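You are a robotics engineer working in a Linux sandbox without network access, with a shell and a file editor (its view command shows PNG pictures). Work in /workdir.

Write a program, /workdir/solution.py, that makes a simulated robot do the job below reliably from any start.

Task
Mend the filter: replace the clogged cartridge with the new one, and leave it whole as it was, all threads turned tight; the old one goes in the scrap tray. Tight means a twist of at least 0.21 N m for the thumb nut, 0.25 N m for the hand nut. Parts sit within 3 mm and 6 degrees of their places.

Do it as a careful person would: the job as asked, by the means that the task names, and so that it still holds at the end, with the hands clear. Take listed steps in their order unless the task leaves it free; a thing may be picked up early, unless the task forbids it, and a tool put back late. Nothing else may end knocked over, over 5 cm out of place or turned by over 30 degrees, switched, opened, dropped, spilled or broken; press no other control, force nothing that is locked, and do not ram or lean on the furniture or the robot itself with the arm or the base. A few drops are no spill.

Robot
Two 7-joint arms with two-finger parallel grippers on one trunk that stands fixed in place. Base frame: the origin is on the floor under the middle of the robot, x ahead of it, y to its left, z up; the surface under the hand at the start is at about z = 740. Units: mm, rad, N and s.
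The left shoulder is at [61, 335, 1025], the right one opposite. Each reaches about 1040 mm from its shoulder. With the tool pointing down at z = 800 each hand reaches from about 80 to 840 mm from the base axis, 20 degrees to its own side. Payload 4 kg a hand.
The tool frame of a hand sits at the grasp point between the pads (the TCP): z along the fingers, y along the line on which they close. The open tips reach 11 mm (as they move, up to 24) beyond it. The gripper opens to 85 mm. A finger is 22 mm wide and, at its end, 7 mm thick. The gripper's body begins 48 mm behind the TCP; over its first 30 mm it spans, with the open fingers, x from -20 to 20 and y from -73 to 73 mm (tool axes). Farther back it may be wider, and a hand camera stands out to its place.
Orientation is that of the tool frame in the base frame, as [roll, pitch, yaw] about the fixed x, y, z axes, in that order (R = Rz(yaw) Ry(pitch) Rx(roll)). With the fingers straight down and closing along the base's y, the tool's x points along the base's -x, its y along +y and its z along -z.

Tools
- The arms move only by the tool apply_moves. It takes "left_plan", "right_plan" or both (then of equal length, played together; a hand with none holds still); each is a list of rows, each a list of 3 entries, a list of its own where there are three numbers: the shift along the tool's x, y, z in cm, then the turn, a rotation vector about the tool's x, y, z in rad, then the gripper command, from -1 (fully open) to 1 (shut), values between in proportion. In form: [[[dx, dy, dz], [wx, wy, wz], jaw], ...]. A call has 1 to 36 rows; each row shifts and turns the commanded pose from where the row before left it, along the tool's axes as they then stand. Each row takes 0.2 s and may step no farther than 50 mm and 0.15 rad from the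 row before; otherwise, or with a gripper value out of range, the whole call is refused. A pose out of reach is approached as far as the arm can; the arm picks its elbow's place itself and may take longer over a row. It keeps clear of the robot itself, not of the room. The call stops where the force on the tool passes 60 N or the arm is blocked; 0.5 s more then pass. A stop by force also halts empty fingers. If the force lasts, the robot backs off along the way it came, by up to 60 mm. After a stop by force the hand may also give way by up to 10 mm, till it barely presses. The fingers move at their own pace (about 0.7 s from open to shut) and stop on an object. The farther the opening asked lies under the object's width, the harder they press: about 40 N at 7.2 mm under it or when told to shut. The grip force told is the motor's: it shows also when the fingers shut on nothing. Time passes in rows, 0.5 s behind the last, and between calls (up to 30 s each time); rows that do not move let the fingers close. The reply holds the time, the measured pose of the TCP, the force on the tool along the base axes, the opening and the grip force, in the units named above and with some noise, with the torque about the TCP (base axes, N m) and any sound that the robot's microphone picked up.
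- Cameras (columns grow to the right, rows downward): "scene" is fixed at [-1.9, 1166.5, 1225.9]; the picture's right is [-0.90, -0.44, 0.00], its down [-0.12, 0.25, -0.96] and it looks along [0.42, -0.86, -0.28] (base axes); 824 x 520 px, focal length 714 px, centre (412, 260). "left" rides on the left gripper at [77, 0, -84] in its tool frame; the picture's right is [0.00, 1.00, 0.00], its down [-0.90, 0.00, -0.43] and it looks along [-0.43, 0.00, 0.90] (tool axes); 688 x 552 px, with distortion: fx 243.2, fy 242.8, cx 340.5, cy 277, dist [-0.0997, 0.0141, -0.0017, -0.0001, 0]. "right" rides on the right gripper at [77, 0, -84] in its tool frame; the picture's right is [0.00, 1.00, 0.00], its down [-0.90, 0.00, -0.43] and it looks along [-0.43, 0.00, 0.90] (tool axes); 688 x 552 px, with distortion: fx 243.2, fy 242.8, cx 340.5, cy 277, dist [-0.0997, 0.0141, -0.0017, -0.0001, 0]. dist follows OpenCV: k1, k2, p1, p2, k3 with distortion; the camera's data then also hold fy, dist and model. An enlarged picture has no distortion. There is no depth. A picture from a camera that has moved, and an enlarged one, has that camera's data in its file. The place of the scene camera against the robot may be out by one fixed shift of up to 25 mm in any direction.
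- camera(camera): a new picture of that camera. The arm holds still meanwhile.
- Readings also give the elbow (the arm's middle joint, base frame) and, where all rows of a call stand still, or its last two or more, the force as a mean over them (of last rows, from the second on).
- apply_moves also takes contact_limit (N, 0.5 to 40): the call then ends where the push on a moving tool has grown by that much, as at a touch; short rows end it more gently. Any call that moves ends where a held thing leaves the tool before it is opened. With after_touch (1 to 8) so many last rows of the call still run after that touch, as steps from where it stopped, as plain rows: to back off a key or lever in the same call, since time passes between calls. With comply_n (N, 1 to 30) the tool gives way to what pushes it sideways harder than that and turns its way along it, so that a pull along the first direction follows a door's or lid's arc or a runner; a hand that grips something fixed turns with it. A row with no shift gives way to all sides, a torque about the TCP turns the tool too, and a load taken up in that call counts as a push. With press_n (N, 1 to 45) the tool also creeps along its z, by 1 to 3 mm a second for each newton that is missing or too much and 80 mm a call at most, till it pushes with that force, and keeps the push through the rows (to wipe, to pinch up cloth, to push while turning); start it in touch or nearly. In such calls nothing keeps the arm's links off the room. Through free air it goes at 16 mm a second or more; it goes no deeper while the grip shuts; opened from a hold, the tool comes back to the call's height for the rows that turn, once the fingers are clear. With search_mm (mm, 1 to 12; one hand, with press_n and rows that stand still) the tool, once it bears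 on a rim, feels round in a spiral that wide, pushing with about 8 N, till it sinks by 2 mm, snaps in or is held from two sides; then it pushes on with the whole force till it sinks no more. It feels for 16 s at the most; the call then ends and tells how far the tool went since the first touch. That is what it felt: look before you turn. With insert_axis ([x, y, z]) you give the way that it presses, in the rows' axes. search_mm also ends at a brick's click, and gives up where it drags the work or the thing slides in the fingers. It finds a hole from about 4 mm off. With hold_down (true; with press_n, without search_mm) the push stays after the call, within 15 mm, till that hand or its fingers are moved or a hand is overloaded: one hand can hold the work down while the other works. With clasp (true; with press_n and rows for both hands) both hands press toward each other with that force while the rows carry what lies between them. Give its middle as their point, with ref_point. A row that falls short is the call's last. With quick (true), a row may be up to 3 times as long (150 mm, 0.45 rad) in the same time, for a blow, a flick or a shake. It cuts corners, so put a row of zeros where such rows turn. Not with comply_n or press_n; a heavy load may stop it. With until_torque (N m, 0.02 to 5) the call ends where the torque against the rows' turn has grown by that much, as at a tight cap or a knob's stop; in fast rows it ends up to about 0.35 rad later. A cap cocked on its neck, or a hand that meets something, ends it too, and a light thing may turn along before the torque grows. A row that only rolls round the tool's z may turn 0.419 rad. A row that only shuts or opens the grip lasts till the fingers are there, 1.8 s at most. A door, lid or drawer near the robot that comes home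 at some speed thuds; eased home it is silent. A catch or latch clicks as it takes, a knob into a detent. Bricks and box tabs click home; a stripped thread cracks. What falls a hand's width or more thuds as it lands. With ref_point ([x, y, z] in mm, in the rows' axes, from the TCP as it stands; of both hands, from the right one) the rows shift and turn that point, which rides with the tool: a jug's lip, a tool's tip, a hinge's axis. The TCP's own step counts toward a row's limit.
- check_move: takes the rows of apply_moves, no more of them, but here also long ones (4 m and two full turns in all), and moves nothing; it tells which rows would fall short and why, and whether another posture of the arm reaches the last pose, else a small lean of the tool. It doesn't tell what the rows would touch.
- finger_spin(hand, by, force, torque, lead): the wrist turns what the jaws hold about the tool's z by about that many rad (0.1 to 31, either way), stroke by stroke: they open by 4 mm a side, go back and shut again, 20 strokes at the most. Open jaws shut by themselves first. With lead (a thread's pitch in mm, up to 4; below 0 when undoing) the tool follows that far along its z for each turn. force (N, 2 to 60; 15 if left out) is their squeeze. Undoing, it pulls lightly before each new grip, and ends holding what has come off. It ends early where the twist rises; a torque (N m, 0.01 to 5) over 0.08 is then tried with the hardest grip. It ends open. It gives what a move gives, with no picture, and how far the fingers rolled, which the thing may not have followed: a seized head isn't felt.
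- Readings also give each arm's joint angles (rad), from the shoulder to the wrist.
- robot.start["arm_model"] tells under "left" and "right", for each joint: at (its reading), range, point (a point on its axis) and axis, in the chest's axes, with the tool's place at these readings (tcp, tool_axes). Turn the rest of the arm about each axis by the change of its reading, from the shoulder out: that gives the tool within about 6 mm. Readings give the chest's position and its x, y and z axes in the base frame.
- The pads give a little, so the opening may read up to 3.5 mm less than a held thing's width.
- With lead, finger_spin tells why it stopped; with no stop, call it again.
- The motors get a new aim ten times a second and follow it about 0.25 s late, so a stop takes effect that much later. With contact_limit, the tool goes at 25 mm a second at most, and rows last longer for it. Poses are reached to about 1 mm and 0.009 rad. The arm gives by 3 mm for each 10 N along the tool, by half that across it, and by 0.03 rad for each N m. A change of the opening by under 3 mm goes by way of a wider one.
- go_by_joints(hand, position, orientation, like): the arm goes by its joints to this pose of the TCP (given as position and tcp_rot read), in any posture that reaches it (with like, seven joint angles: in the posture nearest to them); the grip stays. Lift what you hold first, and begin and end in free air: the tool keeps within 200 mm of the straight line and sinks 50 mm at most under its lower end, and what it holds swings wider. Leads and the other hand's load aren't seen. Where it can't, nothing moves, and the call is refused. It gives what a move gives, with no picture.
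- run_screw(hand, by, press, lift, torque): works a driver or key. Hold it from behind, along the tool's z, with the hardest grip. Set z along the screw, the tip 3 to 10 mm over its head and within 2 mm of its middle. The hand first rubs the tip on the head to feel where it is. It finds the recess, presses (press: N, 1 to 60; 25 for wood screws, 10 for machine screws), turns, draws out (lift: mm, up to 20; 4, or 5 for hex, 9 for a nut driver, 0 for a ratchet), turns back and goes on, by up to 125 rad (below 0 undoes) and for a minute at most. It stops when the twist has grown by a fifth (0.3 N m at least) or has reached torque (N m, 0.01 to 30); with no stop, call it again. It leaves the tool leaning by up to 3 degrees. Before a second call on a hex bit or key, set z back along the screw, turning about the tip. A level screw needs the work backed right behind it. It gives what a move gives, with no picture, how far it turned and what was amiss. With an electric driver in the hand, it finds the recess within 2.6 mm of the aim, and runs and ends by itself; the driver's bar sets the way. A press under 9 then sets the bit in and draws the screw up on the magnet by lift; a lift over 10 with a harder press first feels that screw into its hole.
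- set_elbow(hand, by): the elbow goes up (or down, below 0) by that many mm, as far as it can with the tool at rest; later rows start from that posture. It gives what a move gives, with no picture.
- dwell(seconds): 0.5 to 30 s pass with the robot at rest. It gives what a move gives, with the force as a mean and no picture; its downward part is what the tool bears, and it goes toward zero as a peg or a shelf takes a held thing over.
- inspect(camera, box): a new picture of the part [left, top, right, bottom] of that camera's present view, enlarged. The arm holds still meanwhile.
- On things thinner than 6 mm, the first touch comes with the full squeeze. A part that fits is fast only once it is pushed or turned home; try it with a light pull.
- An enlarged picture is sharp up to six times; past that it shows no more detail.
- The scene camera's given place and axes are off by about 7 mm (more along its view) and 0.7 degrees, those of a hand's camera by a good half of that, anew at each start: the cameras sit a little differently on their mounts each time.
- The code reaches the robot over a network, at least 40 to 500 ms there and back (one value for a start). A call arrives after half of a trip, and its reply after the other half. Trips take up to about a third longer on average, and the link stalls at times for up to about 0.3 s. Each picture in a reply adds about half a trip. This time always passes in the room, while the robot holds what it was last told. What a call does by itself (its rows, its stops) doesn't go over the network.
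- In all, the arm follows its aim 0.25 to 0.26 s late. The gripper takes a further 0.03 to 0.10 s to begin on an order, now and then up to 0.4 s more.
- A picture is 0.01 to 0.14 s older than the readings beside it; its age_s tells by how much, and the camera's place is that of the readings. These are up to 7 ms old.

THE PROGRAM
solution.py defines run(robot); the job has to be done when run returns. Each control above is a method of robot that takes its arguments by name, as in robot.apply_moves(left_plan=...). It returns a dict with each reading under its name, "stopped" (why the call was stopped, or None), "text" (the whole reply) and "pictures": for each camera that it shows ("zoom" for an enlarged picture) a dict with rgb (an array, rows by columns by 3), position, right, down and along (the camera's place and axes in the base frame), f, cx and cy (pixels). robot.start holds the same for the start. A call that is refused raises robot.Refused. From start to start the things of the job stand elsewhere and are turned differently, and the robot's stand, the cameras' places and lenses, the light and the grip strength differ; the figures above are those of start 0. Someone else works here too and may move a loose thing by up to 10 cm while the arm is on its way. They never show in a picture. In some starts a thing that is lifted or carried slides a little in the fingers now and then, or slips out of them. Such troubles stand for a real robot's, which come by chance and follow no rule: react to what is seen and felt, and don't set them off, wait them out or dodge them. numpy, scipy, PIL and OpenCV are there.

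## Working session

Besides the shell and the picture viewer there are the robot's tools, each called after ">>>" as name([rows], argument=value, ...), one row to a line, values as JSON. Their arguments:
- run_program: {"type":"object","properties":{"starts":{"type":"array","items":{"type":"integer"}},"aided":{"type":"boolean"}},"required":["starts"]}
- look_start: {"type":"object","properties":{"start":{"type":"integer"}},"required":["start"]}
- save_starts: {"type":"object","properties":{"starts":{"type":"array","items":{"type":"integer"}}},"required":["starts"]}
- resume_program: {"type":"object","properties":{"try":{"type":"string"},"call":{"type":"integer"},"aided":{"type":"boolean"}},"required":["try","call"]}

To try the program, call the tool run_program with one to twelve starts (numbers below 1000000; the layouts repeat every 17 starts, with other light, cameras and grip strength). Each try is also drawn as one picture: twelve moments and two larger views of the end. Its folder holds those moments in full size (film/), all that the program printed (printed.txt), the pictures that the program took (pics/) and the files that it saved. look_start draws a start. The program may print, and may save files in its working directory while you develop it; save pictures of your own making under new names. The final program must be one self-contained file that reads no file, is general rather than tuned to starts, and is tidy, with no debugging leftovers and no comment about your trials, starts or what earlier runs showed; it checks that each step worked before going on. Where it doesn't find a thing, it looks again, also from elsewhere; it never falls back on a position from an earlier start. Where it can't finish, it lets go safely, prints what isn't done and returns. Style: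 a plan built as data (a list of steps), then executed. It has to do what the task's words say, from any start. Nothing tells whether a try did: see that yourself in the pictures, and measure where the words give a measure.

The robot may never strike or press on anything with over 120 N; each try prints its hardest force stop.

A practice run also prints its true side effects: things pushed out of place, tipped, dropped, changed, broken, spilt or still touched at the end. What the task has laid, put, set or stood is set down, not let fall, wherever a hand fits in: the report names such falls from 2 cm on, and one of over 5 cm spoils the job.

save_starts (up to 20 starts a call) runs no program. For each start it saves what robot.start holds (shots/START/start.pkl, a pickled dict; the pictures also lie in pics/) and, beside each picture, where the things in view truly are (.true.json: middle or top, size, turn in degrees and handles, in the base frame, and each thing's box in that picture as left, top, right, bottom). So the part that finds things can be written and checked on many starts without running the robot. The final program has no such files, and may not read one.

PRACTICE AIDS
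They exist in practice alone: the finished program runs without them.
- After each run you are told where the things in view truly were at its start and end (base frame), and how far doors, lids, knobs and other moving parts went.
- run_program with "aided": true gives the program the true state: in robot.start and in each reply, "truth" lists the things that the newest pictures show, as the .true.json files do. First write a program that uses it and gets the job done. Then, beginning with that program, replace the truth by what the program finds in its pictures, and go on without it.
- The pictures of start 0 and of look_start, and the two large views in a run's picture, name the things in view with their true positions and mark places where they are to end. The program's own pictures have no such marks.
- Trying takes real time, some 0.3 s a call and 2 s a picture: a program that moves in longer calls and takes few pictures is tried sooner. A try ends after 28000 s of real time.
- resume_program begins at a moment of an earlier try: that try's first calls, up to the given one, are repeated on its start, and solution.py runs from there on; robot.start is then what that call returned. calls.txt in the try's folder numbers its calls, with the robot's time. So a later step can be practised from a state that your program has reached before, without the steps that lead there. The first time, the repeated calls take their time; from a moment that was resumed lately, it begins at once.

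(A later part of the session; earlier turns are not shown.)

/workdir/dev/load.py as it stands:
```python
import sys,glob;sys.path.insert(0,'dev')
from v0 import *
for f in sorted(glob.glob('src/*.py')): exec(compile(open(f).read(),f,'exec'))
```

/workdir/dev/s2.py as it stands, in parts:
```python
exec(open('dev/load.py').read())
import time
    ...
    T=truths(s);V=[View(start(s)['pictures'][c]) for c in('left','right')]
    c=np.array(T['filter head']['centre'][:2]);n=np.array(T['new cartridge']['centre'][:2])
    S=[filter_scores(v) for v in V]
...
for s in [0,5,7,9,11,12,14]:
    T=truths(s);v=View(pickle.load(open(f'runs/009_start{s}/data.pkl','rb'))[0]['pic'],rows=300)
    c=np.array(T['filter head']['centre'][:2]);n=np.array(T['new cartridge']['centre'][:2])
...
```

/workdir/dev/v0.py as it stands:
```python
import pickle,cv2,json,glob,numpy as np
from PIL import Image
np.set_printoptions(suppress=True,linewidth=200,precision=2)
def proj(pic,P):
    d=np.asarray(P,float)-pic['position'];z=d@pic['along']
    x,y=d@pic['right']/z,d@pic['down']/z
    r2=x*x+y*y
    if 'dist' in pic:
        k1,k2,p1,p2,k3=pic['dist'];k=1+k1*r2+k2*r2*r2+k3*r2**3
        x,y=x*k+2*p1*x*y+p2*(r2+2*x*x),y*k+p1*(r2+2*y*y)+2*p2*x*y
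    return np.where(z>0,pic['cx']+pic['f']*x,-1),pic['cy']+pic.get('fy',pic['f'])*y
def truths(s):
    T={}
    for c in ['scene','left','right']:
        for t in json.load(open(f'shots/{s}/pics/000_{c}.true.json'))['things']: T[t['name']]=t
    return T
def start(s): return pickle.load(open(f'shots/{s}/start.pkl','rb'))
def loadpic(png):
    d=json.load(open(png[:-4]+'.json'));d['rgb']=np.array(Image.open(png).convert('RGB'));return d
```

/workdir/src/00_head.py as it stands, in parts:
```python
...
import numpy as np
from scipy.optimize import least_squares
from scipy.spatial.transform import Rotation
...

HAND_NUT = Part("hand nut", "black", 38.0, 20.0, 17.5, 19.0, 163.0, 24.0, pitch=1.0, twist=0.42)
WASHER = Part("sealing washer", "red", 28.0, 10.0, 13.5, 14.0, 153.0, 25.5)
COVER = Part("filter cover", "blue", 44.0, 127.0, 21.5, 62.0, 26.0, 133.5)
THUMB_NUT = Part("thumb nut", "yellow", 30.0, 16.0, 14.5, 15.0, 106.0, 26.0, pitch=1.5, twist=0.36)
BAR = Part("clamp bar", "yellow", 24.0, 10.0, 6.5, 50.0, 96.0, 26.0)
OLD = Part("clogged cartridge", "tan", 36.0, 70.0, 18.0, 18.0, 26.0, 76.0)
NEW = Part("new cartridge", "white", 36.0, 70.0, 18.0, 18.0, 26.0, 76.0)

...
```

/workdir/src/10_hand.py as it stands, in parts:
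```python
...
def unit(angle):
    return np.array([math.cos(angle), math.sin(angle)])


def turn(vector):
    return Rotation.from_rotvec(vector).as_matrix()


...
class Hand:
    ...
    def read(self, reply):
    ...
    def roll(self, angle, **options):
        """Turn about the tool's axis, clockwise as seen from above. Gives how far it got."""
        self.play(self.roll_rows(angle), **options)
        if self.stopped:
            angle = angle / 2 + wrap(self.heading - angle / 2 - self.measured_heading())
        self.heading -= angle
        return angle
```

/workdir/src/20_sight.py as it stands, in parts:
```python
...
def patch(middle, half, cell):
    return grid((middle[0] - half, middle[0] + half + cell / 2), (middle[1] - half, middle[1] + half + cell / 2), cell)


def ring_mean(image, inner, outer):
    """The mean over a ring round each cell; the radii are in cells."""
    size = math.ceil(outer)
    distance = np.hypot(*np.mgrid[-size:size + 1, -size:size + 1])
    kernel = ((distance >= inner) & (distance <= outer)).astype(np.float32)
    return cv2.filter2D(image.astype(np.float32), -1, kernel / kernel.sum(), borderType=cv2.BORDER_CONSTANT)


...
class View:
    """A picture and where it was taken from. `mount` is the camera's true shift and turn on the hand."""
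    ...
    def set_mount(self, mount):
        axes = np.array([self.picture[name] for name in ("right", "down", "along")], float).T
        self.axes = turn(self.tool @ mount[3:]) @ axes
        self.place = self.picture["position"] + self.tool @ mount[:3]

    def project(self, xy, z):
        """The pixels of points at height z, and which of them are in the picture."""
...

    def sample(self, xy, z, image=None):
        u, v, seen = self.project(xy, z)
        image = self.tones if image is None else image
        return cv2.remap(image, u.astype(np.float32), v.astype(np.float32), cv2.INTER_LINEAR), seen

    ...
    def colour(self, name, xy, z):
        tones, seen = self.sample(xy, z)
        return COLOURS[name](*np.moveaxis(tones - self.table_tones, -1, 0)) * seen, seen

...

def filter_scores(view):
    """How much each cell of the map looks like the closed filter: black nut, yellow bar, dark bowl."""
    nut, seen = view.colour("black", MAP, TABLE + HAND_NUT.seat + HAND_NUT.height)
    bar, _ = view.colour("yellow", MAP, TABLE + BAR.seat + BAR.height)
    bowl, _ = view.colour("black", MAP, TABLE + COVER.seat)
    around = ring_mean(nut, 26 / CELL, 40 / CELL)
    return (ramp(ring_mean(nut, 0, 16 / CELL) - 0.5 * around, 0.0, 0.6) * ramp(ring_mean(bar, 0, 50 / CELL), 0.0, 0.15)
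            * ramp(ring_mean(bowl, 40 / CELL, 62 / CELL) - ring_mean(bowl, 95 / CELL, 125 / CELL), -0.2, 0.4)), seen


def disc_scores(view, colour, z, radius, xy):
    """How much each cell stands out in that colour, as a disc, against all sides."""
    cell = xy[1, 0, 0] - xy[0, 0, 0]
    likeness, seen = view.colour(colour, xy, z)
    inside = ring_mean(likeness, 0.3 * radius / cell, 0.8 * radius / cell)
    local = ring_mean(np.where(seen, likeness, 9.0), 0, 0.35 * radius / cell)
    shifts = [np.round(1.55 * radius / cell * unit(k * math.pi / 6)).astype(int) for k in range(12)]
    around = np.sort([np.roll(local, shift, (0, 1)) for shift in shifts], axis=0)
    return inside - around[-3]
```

View /tmp/m.png

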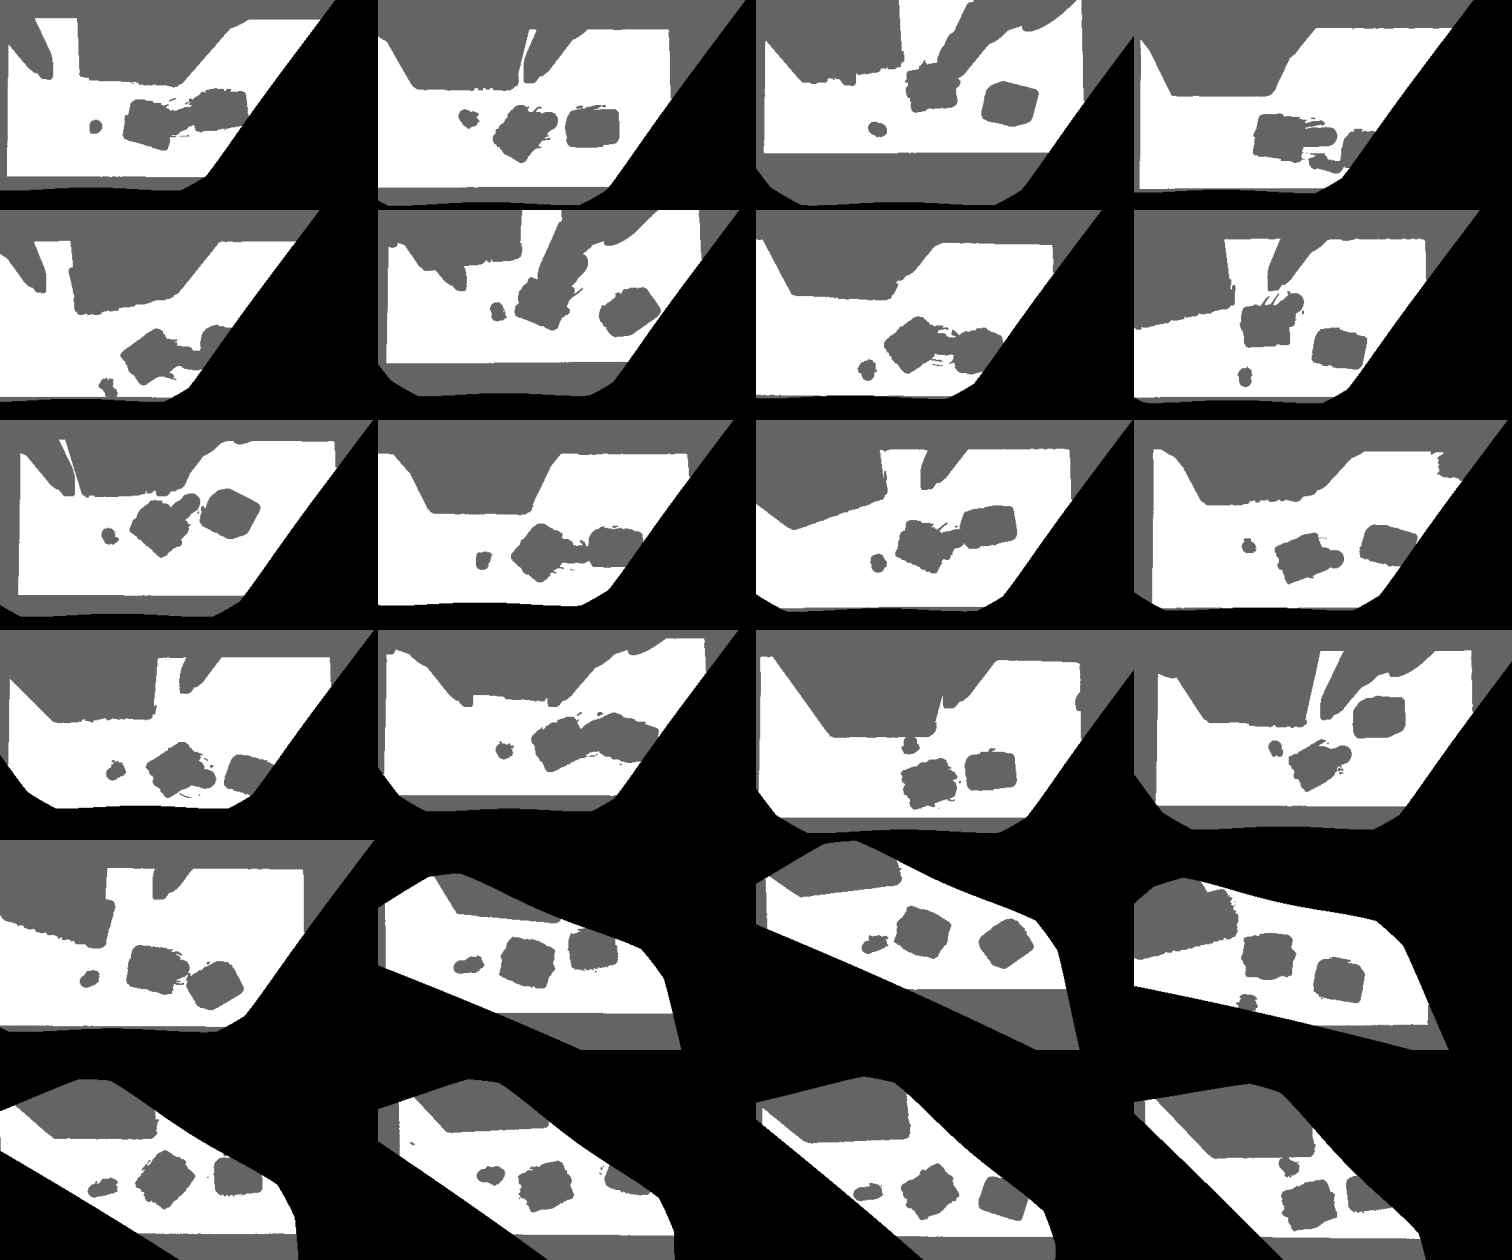

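```bash
cd /workdir && python3 - <<'E'
s=open('src/20_sight.py').read()
s=s[:s.index('def filter_scores')]
s=s.replace('''    def sample(self, xy, z, image=None):''','''    def rays(self, xy, z):
        return (np.column_stack([xy, np.full(len(xy), z)]) - self.place) @ self.axes

    def land(self, rays, z):
        """Where rays, given in the camera's axes, come to height z."""
        ways = rays @ self.axes.T
        return self.place[:2] + ways[:, :2] * ((z - self.place[2]) / ways[:, 2:])

    def sample(self, xy, z, image=None):''')
s+='''def disc_scores(view, colour, z, radius, xy):
    """How much each cell stands out in that colour, as a disc, against most sides."""
    cell = xy[1, 0, 0] - xy[0, 0, 0]
    likeness, seen = view.colour(colour, xy, z)
    inside = ring_mean(likeness, 0.35 * radius / cell, 0.85 * radius / cell)
    local = ring_mean(np.where(seen, likeness, 9.0), 0, 0.3 * radius / cell)
    shifts = [np.round(1.4 * radius / cell * unit(k * math.pi / 6)).astype(int) for k in range(12)]
    around = np.sort([np.roll(local, shift, (0, 1)) for shift in shifts], axis=0)
    return inside - around[-5:-1].mean(axis=0)


def outline(part):
    """Points round the part's top face, and the way out of the face at each."""
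    if part is not BAR:
        normals = unit(np.linspace(0, 2 * math.pi, 90, endpoint=False)).T
        return part.face * normals, normals
    sides = [([x, y * 11.6], [0, y]) for y in (-1, 1) for x in np.linspace(-42, 42, 29)]
    ends = [([x * 48.6, y], [x, 0]) for x in (-1, 1) for y in np.linspace(-6, 6, 9)]
    return tuple(np.array(sides + ends, float).transpose(1, 0, 2))


def edge_offsets(view, points, normals, z, reach):
    """How far out from each point the first clear edge lies; nan where there is none."""
    step = 0.1
    offsets = np.arange(-reach - 0.5, reach + 0.5, step)
    tangents = normals[:, ::-1] * [-1, 1]
    lines = points[:, None] + offsets[:, None] * normals[:, None]
    samples = [view.sample(lines + side * tangents[:, None], z) for side in np.linspace(-0.5, 0.5, 5)]
    profiles = np.mean([tones for tones, _ in samples], axis=0)
    blur = max(0.15, 1.0 * (view.place[2] - z) / view.picture["f"])
    slope = np.linalg.norm(gaussian_filter1d(profiles, blur / step, axis=1, order=1, mode="nearest"), axis=2) * blur / step
    floor = np.maximum(max(0.008, 3.0 * np.percentile(slope, 30)), 0.2 * slope.max(axis=1, keepdims=True))
    crest = (slope[:, 1:-1] > floor) & (slope[:, 1:-1] >= slope[:, :-2]) & (slope[:, 1:-1] > slope[:, 2:])
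    return np.where(crest.any(axis=1) & samples[2][1].all(axis=1), offsets[1 + crest.argmax(axis=1)], np.nan)


@dataclass
class Fit:
    xy: np.ndarray
    yaw: float
    swell: float            # how much farther out the edge lies than it should
    share: float            # of the outline that agrees
    points: np.ndarray

    @property
    def good(self):
        return self.share > 0.55 and abs(self.swell) < 1.0


def fit_outline(view, part, xy, z, yaw=0.0):
    """Lay the outline of the part's top face on its edges, from a guess within a few mm."""
    model, ways = outline(part)
    xy, swell = np.array(xy, float), 0.0
    for reach in (4.5, 3.0, 2.0, 1.5):
        spin = turn([0.0, 0.0, yaw])[:2, :2]
        arms, normals = (model + swell * ways) @ spin.T, ways @ spin.T
        offsets = edge_offsets(view, xy + arms, normals, z, reach)
        found = np.isfinite(offsets)
        if found.sum() < 15:
            return Fit(xy, yaw, swell, 0.0, arms[:0])
        levers = arms[:, 0] * normals[:, 1] - arms[:, 1] * normals[:, 0]
        effect = np.column_stack([normals, levers / 30.0, np.ones(len(arms))])[found]
        picks = np.random.default_rng(0).integers(found.sum(), size=(200, 6))
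        trials = (np.linalg.pinv(effect[picks], rcond=0.02) @ offsets[found][picks][..., None])[..., 0]
        costs = np.minimum(np.abs(trials @ effect.T - offsets[found]), 0.5).mean(axis=1)
        change = trials[np.argmin(costs + 0.05 * np.abs(swell + trials[:, 3]))]
        for _ in range(3):
            agree = np.abs(effect @ change - offsets[found]) < 0.45
            change = np.linalg.lstsq(effect[agree], offsets[found][agree], rcond=0.02)[0]
        points = (xy + arms + offsets[:, None] * normals)[found][agree]
        xy, yaw, swell = xy + change[:2], yaw + change[2] / 30.0, float(np.clip(swell + change[3], -3.0, 3.0))
    return Fit(xy, yaw, swell, agree.sum() / len(model), points)


def calibrate(sightings, z, radius, guess):
    """The camera's mount and the middle of a disc, from views and the points on its rim in each."""
    rays = [view.rays(points, z) for view, points in sightings]

    def misses(values):
        rims = []
        for (view, _), ray in zip(sightings, rays):
            view.set_mount(values[:6])
            rims.append((np.linalg.norm(view.land(ray, z) - values[6:8], axis=1) - radius - values[8]) / 1.0)
        return np.concatenate([*rims, values[:3] / 5.0, values[3:6] / 0.01, values[8:] / 0.3])

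    result = least_squares(misses, [0.0] * 6 + [*guess, 0.0], x_scale=[1, 1, 1, 0.01, 0.01, 0.01, 1, 1, 1])
    return result.x[:6], result.x[6:8], float(np.std(result.fun[:-7]))
'''
open('src/20_sight.py','w').write(s)
h=open('src/00_head.py').read().replace('from scipy.optimize','from scipy.ndimage import gaussian_filter1d\nfrom scipy.optimize')
open('src/00_head.py','w').write(h)
E
cat > dev/s3.py <<'E'
exec(open('dev/load.py').read())
def draw(v,f,z):
    im=v.picture['rgb'].copy()
    if len(f.points):
        u,w,_=v.project(f.points,z)
        for a,b in zip(u,w): cv2.circle(im,(int(a),int(b)),3,(0,255,255),-1)
    return cv2.resize(im,(275,220),interpolation=cv2.INTER_AREA)
ims=[]
for s in [0,5,7,9,11,12,14]:
    T=truths(s);D=pickle.load(open(f'runs/009_start{s}/data.pkl','rb'))
    c=np.array(T['filter head']['centre'][:2]);n=np.array(T['new cartridge']['centre'][:2])
    S=[];o=[]
    for d in D:
        if d['tag']!='nut': continue
        v=View(d['pic'],d['rot']);g=patch(c,45,1.0)
        best=max((fit_outline(v,HAND_NUT,c+[a,b],923) for a in(-5,0,5) for b in(-5,0,5)),key=lambda f:f.share-0.2*abs(f.swell))
        f=best;o.append(f'{(f.xy-c).round(1)} {f.swell:.2f} {f.share:.2f}');S.append((v,f.points));ims.append(draw(v,f,923))
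    print(s,*o)
    m,xy,rms=calibrate(S,923,17.5,c);print('   ',m[:3],m[3:]*1000,xy-c,round(rms,2),end=' ')
    m2,xy,rms=calibrate([(View(v.picture,v.tool),p) for i,(v,p) in enumerate(S) if i not in(2,3)],923,17.5,c);print('|',m2[:3],m2[3:]*1000,xy-c,round(rms,2))
    d=[d for d in D if d['tag']=='cart'][0];v=View(d['pic'],d['rot'],m);f=fit_outline(v,NEW,n,810);ims.append(draw(v,f,810))
    n=np.array([t for t in d['truth'] if t['name']=='new cartridge'][0]['centre'][:2])
    print('    cart',f.xy-n,round(f.swell,2),round(f.share,2))
cv2.imwrite('/tmp/m.png',np.vstack([np.hstack(ims[i*7:i*7+7]) for i in range(7)])[:,:,::-1])
E
time python3 dev/s3.py
```

```text
Traceback (most recent call last):
  File "/workdir/dev/s3.py", line 16, in <module>
    best=max((fit_outline(v,HAND_NUT,c+[a,b],923) for a in(-5,0,5) for b in(-5,0,5)),key=lambda f:f.share-0.2*abs(f.swell))
  File "/workdir/dev/s3.py", line 16, in <genexpr>
    best=max((fit_outline(v,HAND_NUT,c+[a,b],923) for a in(-5,0,5) for b in(-5,0,5)),key=lambda f:f.share-0.2*abs(f.swell))
              ~~~~~~~~~~~^^^^^^^^^^^^^^^^^^^^^^^^
  File "src/20_sight.py", line 160, in fit_outline
    model, ways = outline(part)
                  ~~~~~~~^^^^^^
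  File "src/20_sight.py", line 123, in outline
    normals = unit(np.linspace(0, 2 * math.pi, 90, endpoint=False)).T
              ~~~~^^^^^^^^^^^^^^^^^^^^^^^^^^^^^^^^^^^^^^^^^^^^^^^^^
  File "src/10_hand.py", line 10, in unit
    return np.array([math.cos(angle), math.sin(angle)])
                     ~~~~~~~~^^^^^^^
TypeError: only length-1 arrays can be converted to Python scalars

real	0m1.564s
user	0m1.088s
sys	0m0.340s
```

View /tmp/m.png

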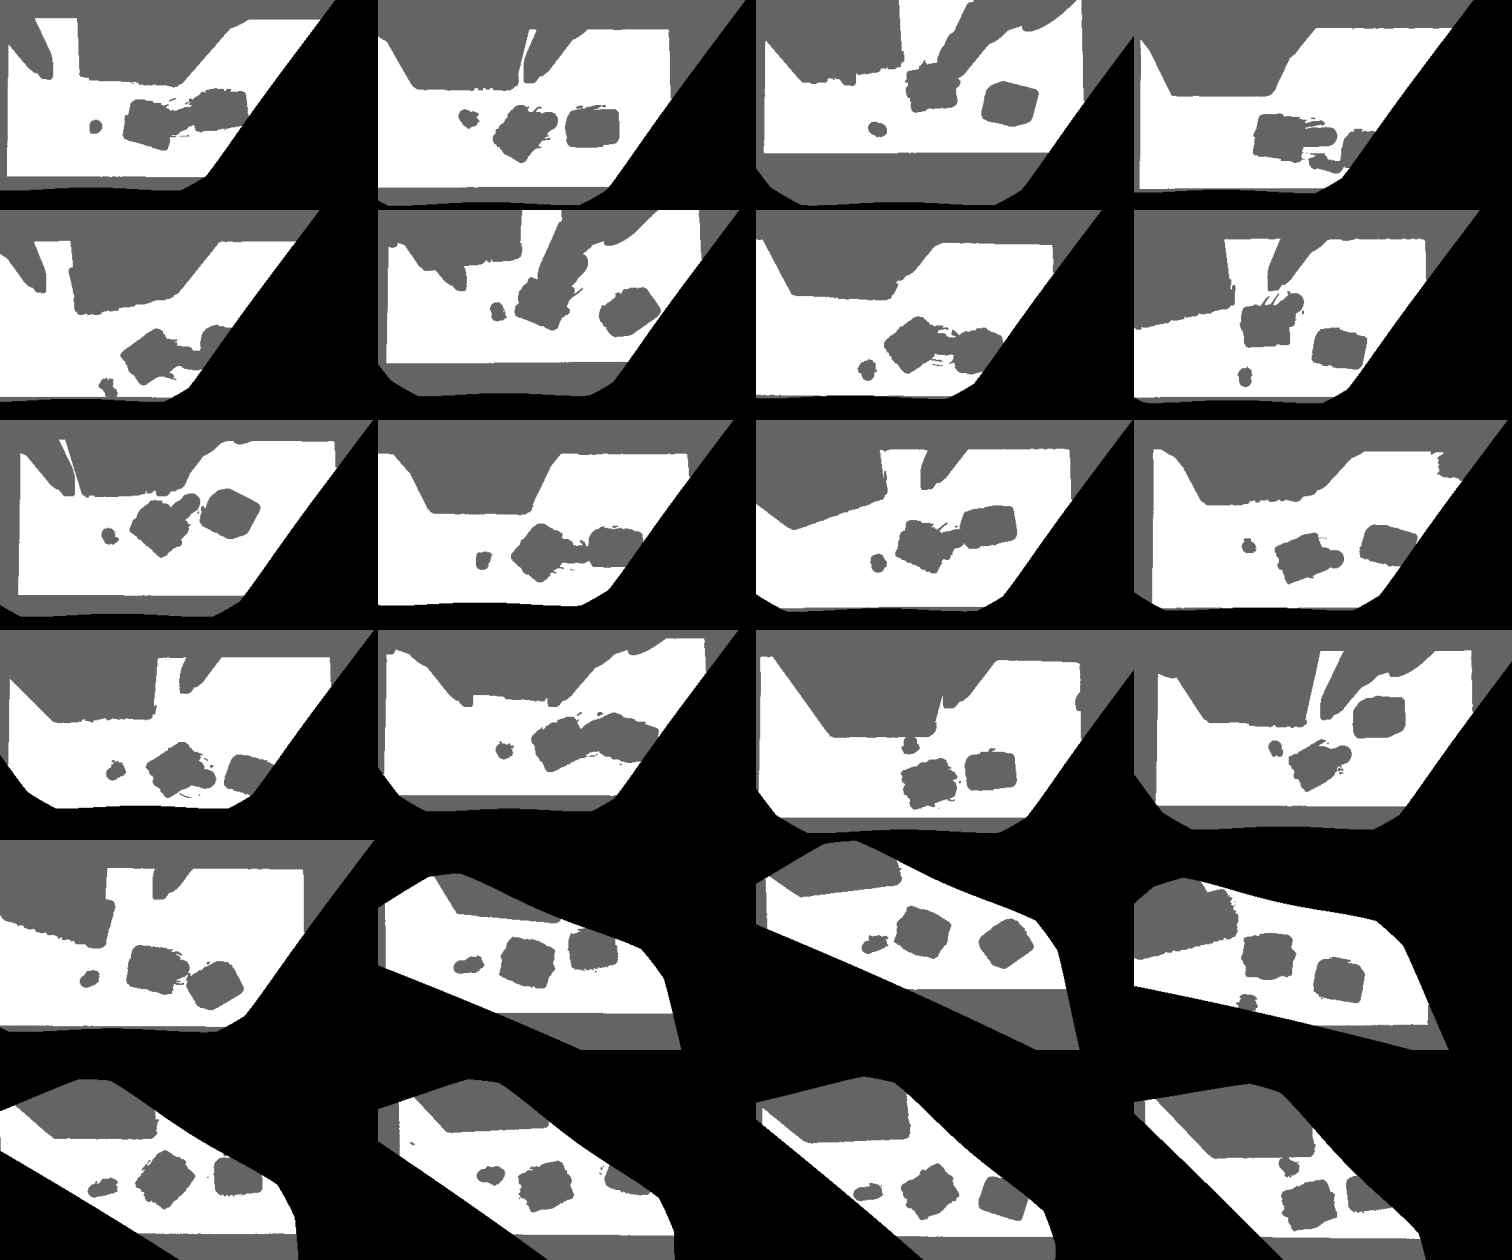

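```bash
cd /workdir && sed -i 's/return np.array(\[math.cos(angle), math.sin(angle)\])/return np.array([np.cos(angle), np.sin(angle)])/' src/10_hand.py && time python3 dev/s3.py
```

```text
0 [5.7 0.1] -0.62 1.00 [ 1.6 -5.1] -0.67 1.00 [ 1.  -4.9] -0.51 1.00 [ 6.1 -0.1] -0.74 1.00 [-0.3  4.1] -0.62 1.00 [0.1 4.6] -0.58 1.00
    [-4.11  2.54  1.03] [ 0.5  -1.42 -2.66] [ 0.68 -0.43] 0.18 | [-3.98  2.6   1.1 ] [ 0.77 -2.36 -2.21] [ 0.67 -0.45] 0.18
    cart [ 0.22 -0.44] -0.09 1.0
5 [-0.4 -2.4] -1.12 1.00 [-2.8 -2. ] -1.29 0.99 [-1.7 -2.1] -1.03 1.00 [ 0.1 -4.1] -1.24 1.00 [2.3 0.8] -1.27 1.00 [ 0.9 -1. ] -1.13 1.00
    [ 1.32 -1.4  -3.55] [-0.2  -9.65  6.13] [-0.29 -0.74] 0.21 | [ 1.35 -0.15 -3.53] [ 7.62 -9.88  6.35] [-0.25 -0.65] 0.18
    cart [ 0.83 -0.62] -0.09 1.0
7 [-0.3 -5.1] -0.81 1.00 [-4.6  0.2] -0.83 0.98 [-4.8  0.5] -0.81 1.00 [-0.1 -5.4] -0.78 1.00 [ 5.6 -1. ] -0.82 0.98 [ 5.2 -0.9] -0.79 1.00
    [-0.96 -3.71 -0.46] [6.41 3.75 5.43] [ 0.53 -0.3 ] 0.19 | [-0.72 -4.41 -0.41] [1.76 2.29 5.72] [ 0.51 -0.37] 0.18
    cart [ 0.9  -0.35] -0.11 1.0
9 [ 2.  -4.3] -0.75 1.00 [-5.2 -3. ] -1.11 0.99 [-5.3 -3.1] -0.66 1.00 [ 1.6 -5.4] -1.13 1.00 [3.9 2.2] -1.03 0.97 [3.2 1.8] -0.75 1.00
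    [-1.31 -2.08 -0.67] [  0.07 -15.52   6.49] [-0.66 -0.29] 0.19 | [-1.74 -2.12 -0.89] [ -0.13 -13.02   5.55] [-0.62 -0.33] 0.19
    cart [-1.14  0.35] -0.05 1.0
11 [ 4.3 -0.2] -0.89 1.00 [ 0.5 -3.8] -0.89 0.99 [ 0.6 -3.7] -0.80 1.00 [ 4.8 -1. ] -1.09 0.99 [1.3 4.2] -0.91 1.00 [1.  3.7] -0.92 1.00
    [-2.49  1.95 -0.95] [ 0.54 -2.89 -1.44] [0.85 0.17] 0.18 | [-2.76  2.67 -1.07] [ 5.14 -1.22 -1.43] [0.9 0.2] 0.17
    cart [ 1.14 -0.06] -0.09 1.0
12 [-4.  4.] -0.63 1.00 [3.9 5.3] -0.72 1.00 [3.9 4.8] -0.81 1.00 [-4.7  5.4] -0.40 1.00 [-3.7 -4. ] -0.62 1.00 [-3.3 -3.6] -0.60 1.00
    [ 5.62 -0.24  0.9 ] [-0.31 -0.96 -1.07] [0.16 0.62] 0.19 | [ 5.92 -0.33  1.32] [-1.05 -3.3  -0.7 ] [0.11 0.66] 0.18
    cart [-0.31  0.36] -0.03 1.0
14 [-5.4 -3.5] -0.41 1.00 [-2.1  4.6] -0.39 0.97 [-3.5  4.3] -0.44 1.00 [-5.1 -1.4] -0.32 1.00 [-0.  -5.5] -0.30 1.00 [ 1.2 -4.3] -0.30 1.00
    [ 1.26 -3.    3.41] [ 9.16 -2.08 -3.11] [-1.13 -0.59] 0.22 | [ 1.59 -1.97  3.55] [15.82 -3.74 -1.81] [-1.09 -0.47] 0.18
    cart [-0.93 -0.34] -0.06 1.0
real	0m23.130s
user	0m22.585s
sys	0m0.403s
```

```bash
cd /workdir && sed -i 's/38.0, 20.0, 17.5, 19.0/38.0, 20.0, 16.7, 19.0/' src/00_head.py && cat > dev/s4.py <<'E'
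exec(open('dev/load.py').read())
a=math.radians(25.5);CAM=np.array([[0,1,0],[-math.cos(a),0,-math.sin(a)],[-math.sin(a),0,math.cos(a)]]).T
m=np.array([-4.05,2.57,1.05,0.0006,-0.0018,-0.0025])
def view(f):
    p=loadpic(glob.glob(f'runs/00[67]_start0/pics/{f}_*.png')[0])
    for k in('position','right','down','along'): p[k]=np.array(p[k])
    R=np.array([p['right'],p['down'],p['along']]).T@CAM.T
    return View(p,R,m),p['position']-R@[77,0,-84]
ims=[]
def go(f,part,z,xy=None,yaw=0,inhand=None):
    v,tcp=view(f)
    if inhand is not None: z=tcp[2]-inhand
    if xy is None: xy=tcp[:2]
    F=fit_outline(v,part,xy,z,yaw);print(f,part.name,tcp.round(1),F.xy.round(2),round(math.degrees(F.yaw),1),round(F.swell,2),round(F.share,2))
    im=v.picture['rgb'].copy();u,w,_=v.project(F.points,z)
    for a,b in zip(u,w): cv2.circle(im,(int(a),int(b)),3 if 'dist' not in v.picture else 0,(0,255,255),-1)
    if 'dist' in v.picture: im=im[220:460,190:490]
    ims.append(cv2.resize(im,(375,300),interpolation=cv2.INTER_AREA))
c=[454.6,167.6];th=math.radians(-106)
go('065',WASHER,903,c);go('072',HAND_NUT,760);go('080',COVER,893,c);go('087',WASHER,750);go('107',THUMB_NUT,862,c);go('155',THUMB_NUT,756)
go('149',BAR,846,c,th+.03);go('160',BAR,846,c,th-.03);go('169',OLD,836,c-36*unit(th));go('176',BAR,750,[550,332],th)
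go('063',HAND_NUT,0,inhand=4);go('079',WASHER,0,inhand=15.5);go('095',COVER,0,inhand=6.5);go('148',THUMB_NUT,0,inhand=10);go('184',OLD,0,inhand=6)
cv2.imwrite('/tmp/m.png',np.vstack([np.hstack(ims[i*5:i*5+5]) for i in range(3)])[:,:,::-1])
E
python3 dev/s4.py
```

```text
065 sealing washer [ 454.4  167.6 1000.2] [454.04 168.05] 0.0 -0.23 0.97
072 hand nut [291.2  60.1 835.6] [290.45  59.22] -0.0 0.13 1.0
080 filter cover [453.8 169.6 990.1] [454.36 167.44] -0.0 -0.8 1.0
087 sealing washer [290.5 139.5 835.7] [290.66 140.55] 0.0 -0.26 0.94
107 thumb nut [453.3 167.4 983.6] [454.44 167.66] -0.0 0.0 0.93
155 thumb nut [381.7   0.9 836.1] [380.84  -0.05] -0.0 -0.0 1.0
149 clamp bar [454.5 168.4 970.9] [454.19 167.89] -106.2 0.33 0.96
160 clamp bar [463.1 196.7 985.6] [454.59 167.31] -106.2 0.4 0.95
169 clogged cartridge [464.3 196.7 961.9] [464.71 202.22] -0.0 -0.02 0.79
176 clamp bar [560.3 360.4 837.1] [550.83 331.51] -106.1 0.42 0.7
063 hand nut [ 454.4  167.6 1000.2] [455.29 167.64] -0.0 0.0 0.82
079 sealing washer [453.8 169.6 990.1] [454.44 169.71] -0.0 -0.42 0.87
095 filter cover [ 454.2  164.4 1064.7] [453.74 164.57] 0.0 -0.57 0.42
148 thumb nut [454.5 168.3 970.9] [455.03 168.36] 0.0 -0.03 0.4
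184 clogged cartridge [465.6 202.  960.5] [472.94 201.34] -0.0 -0.2 0.24
```

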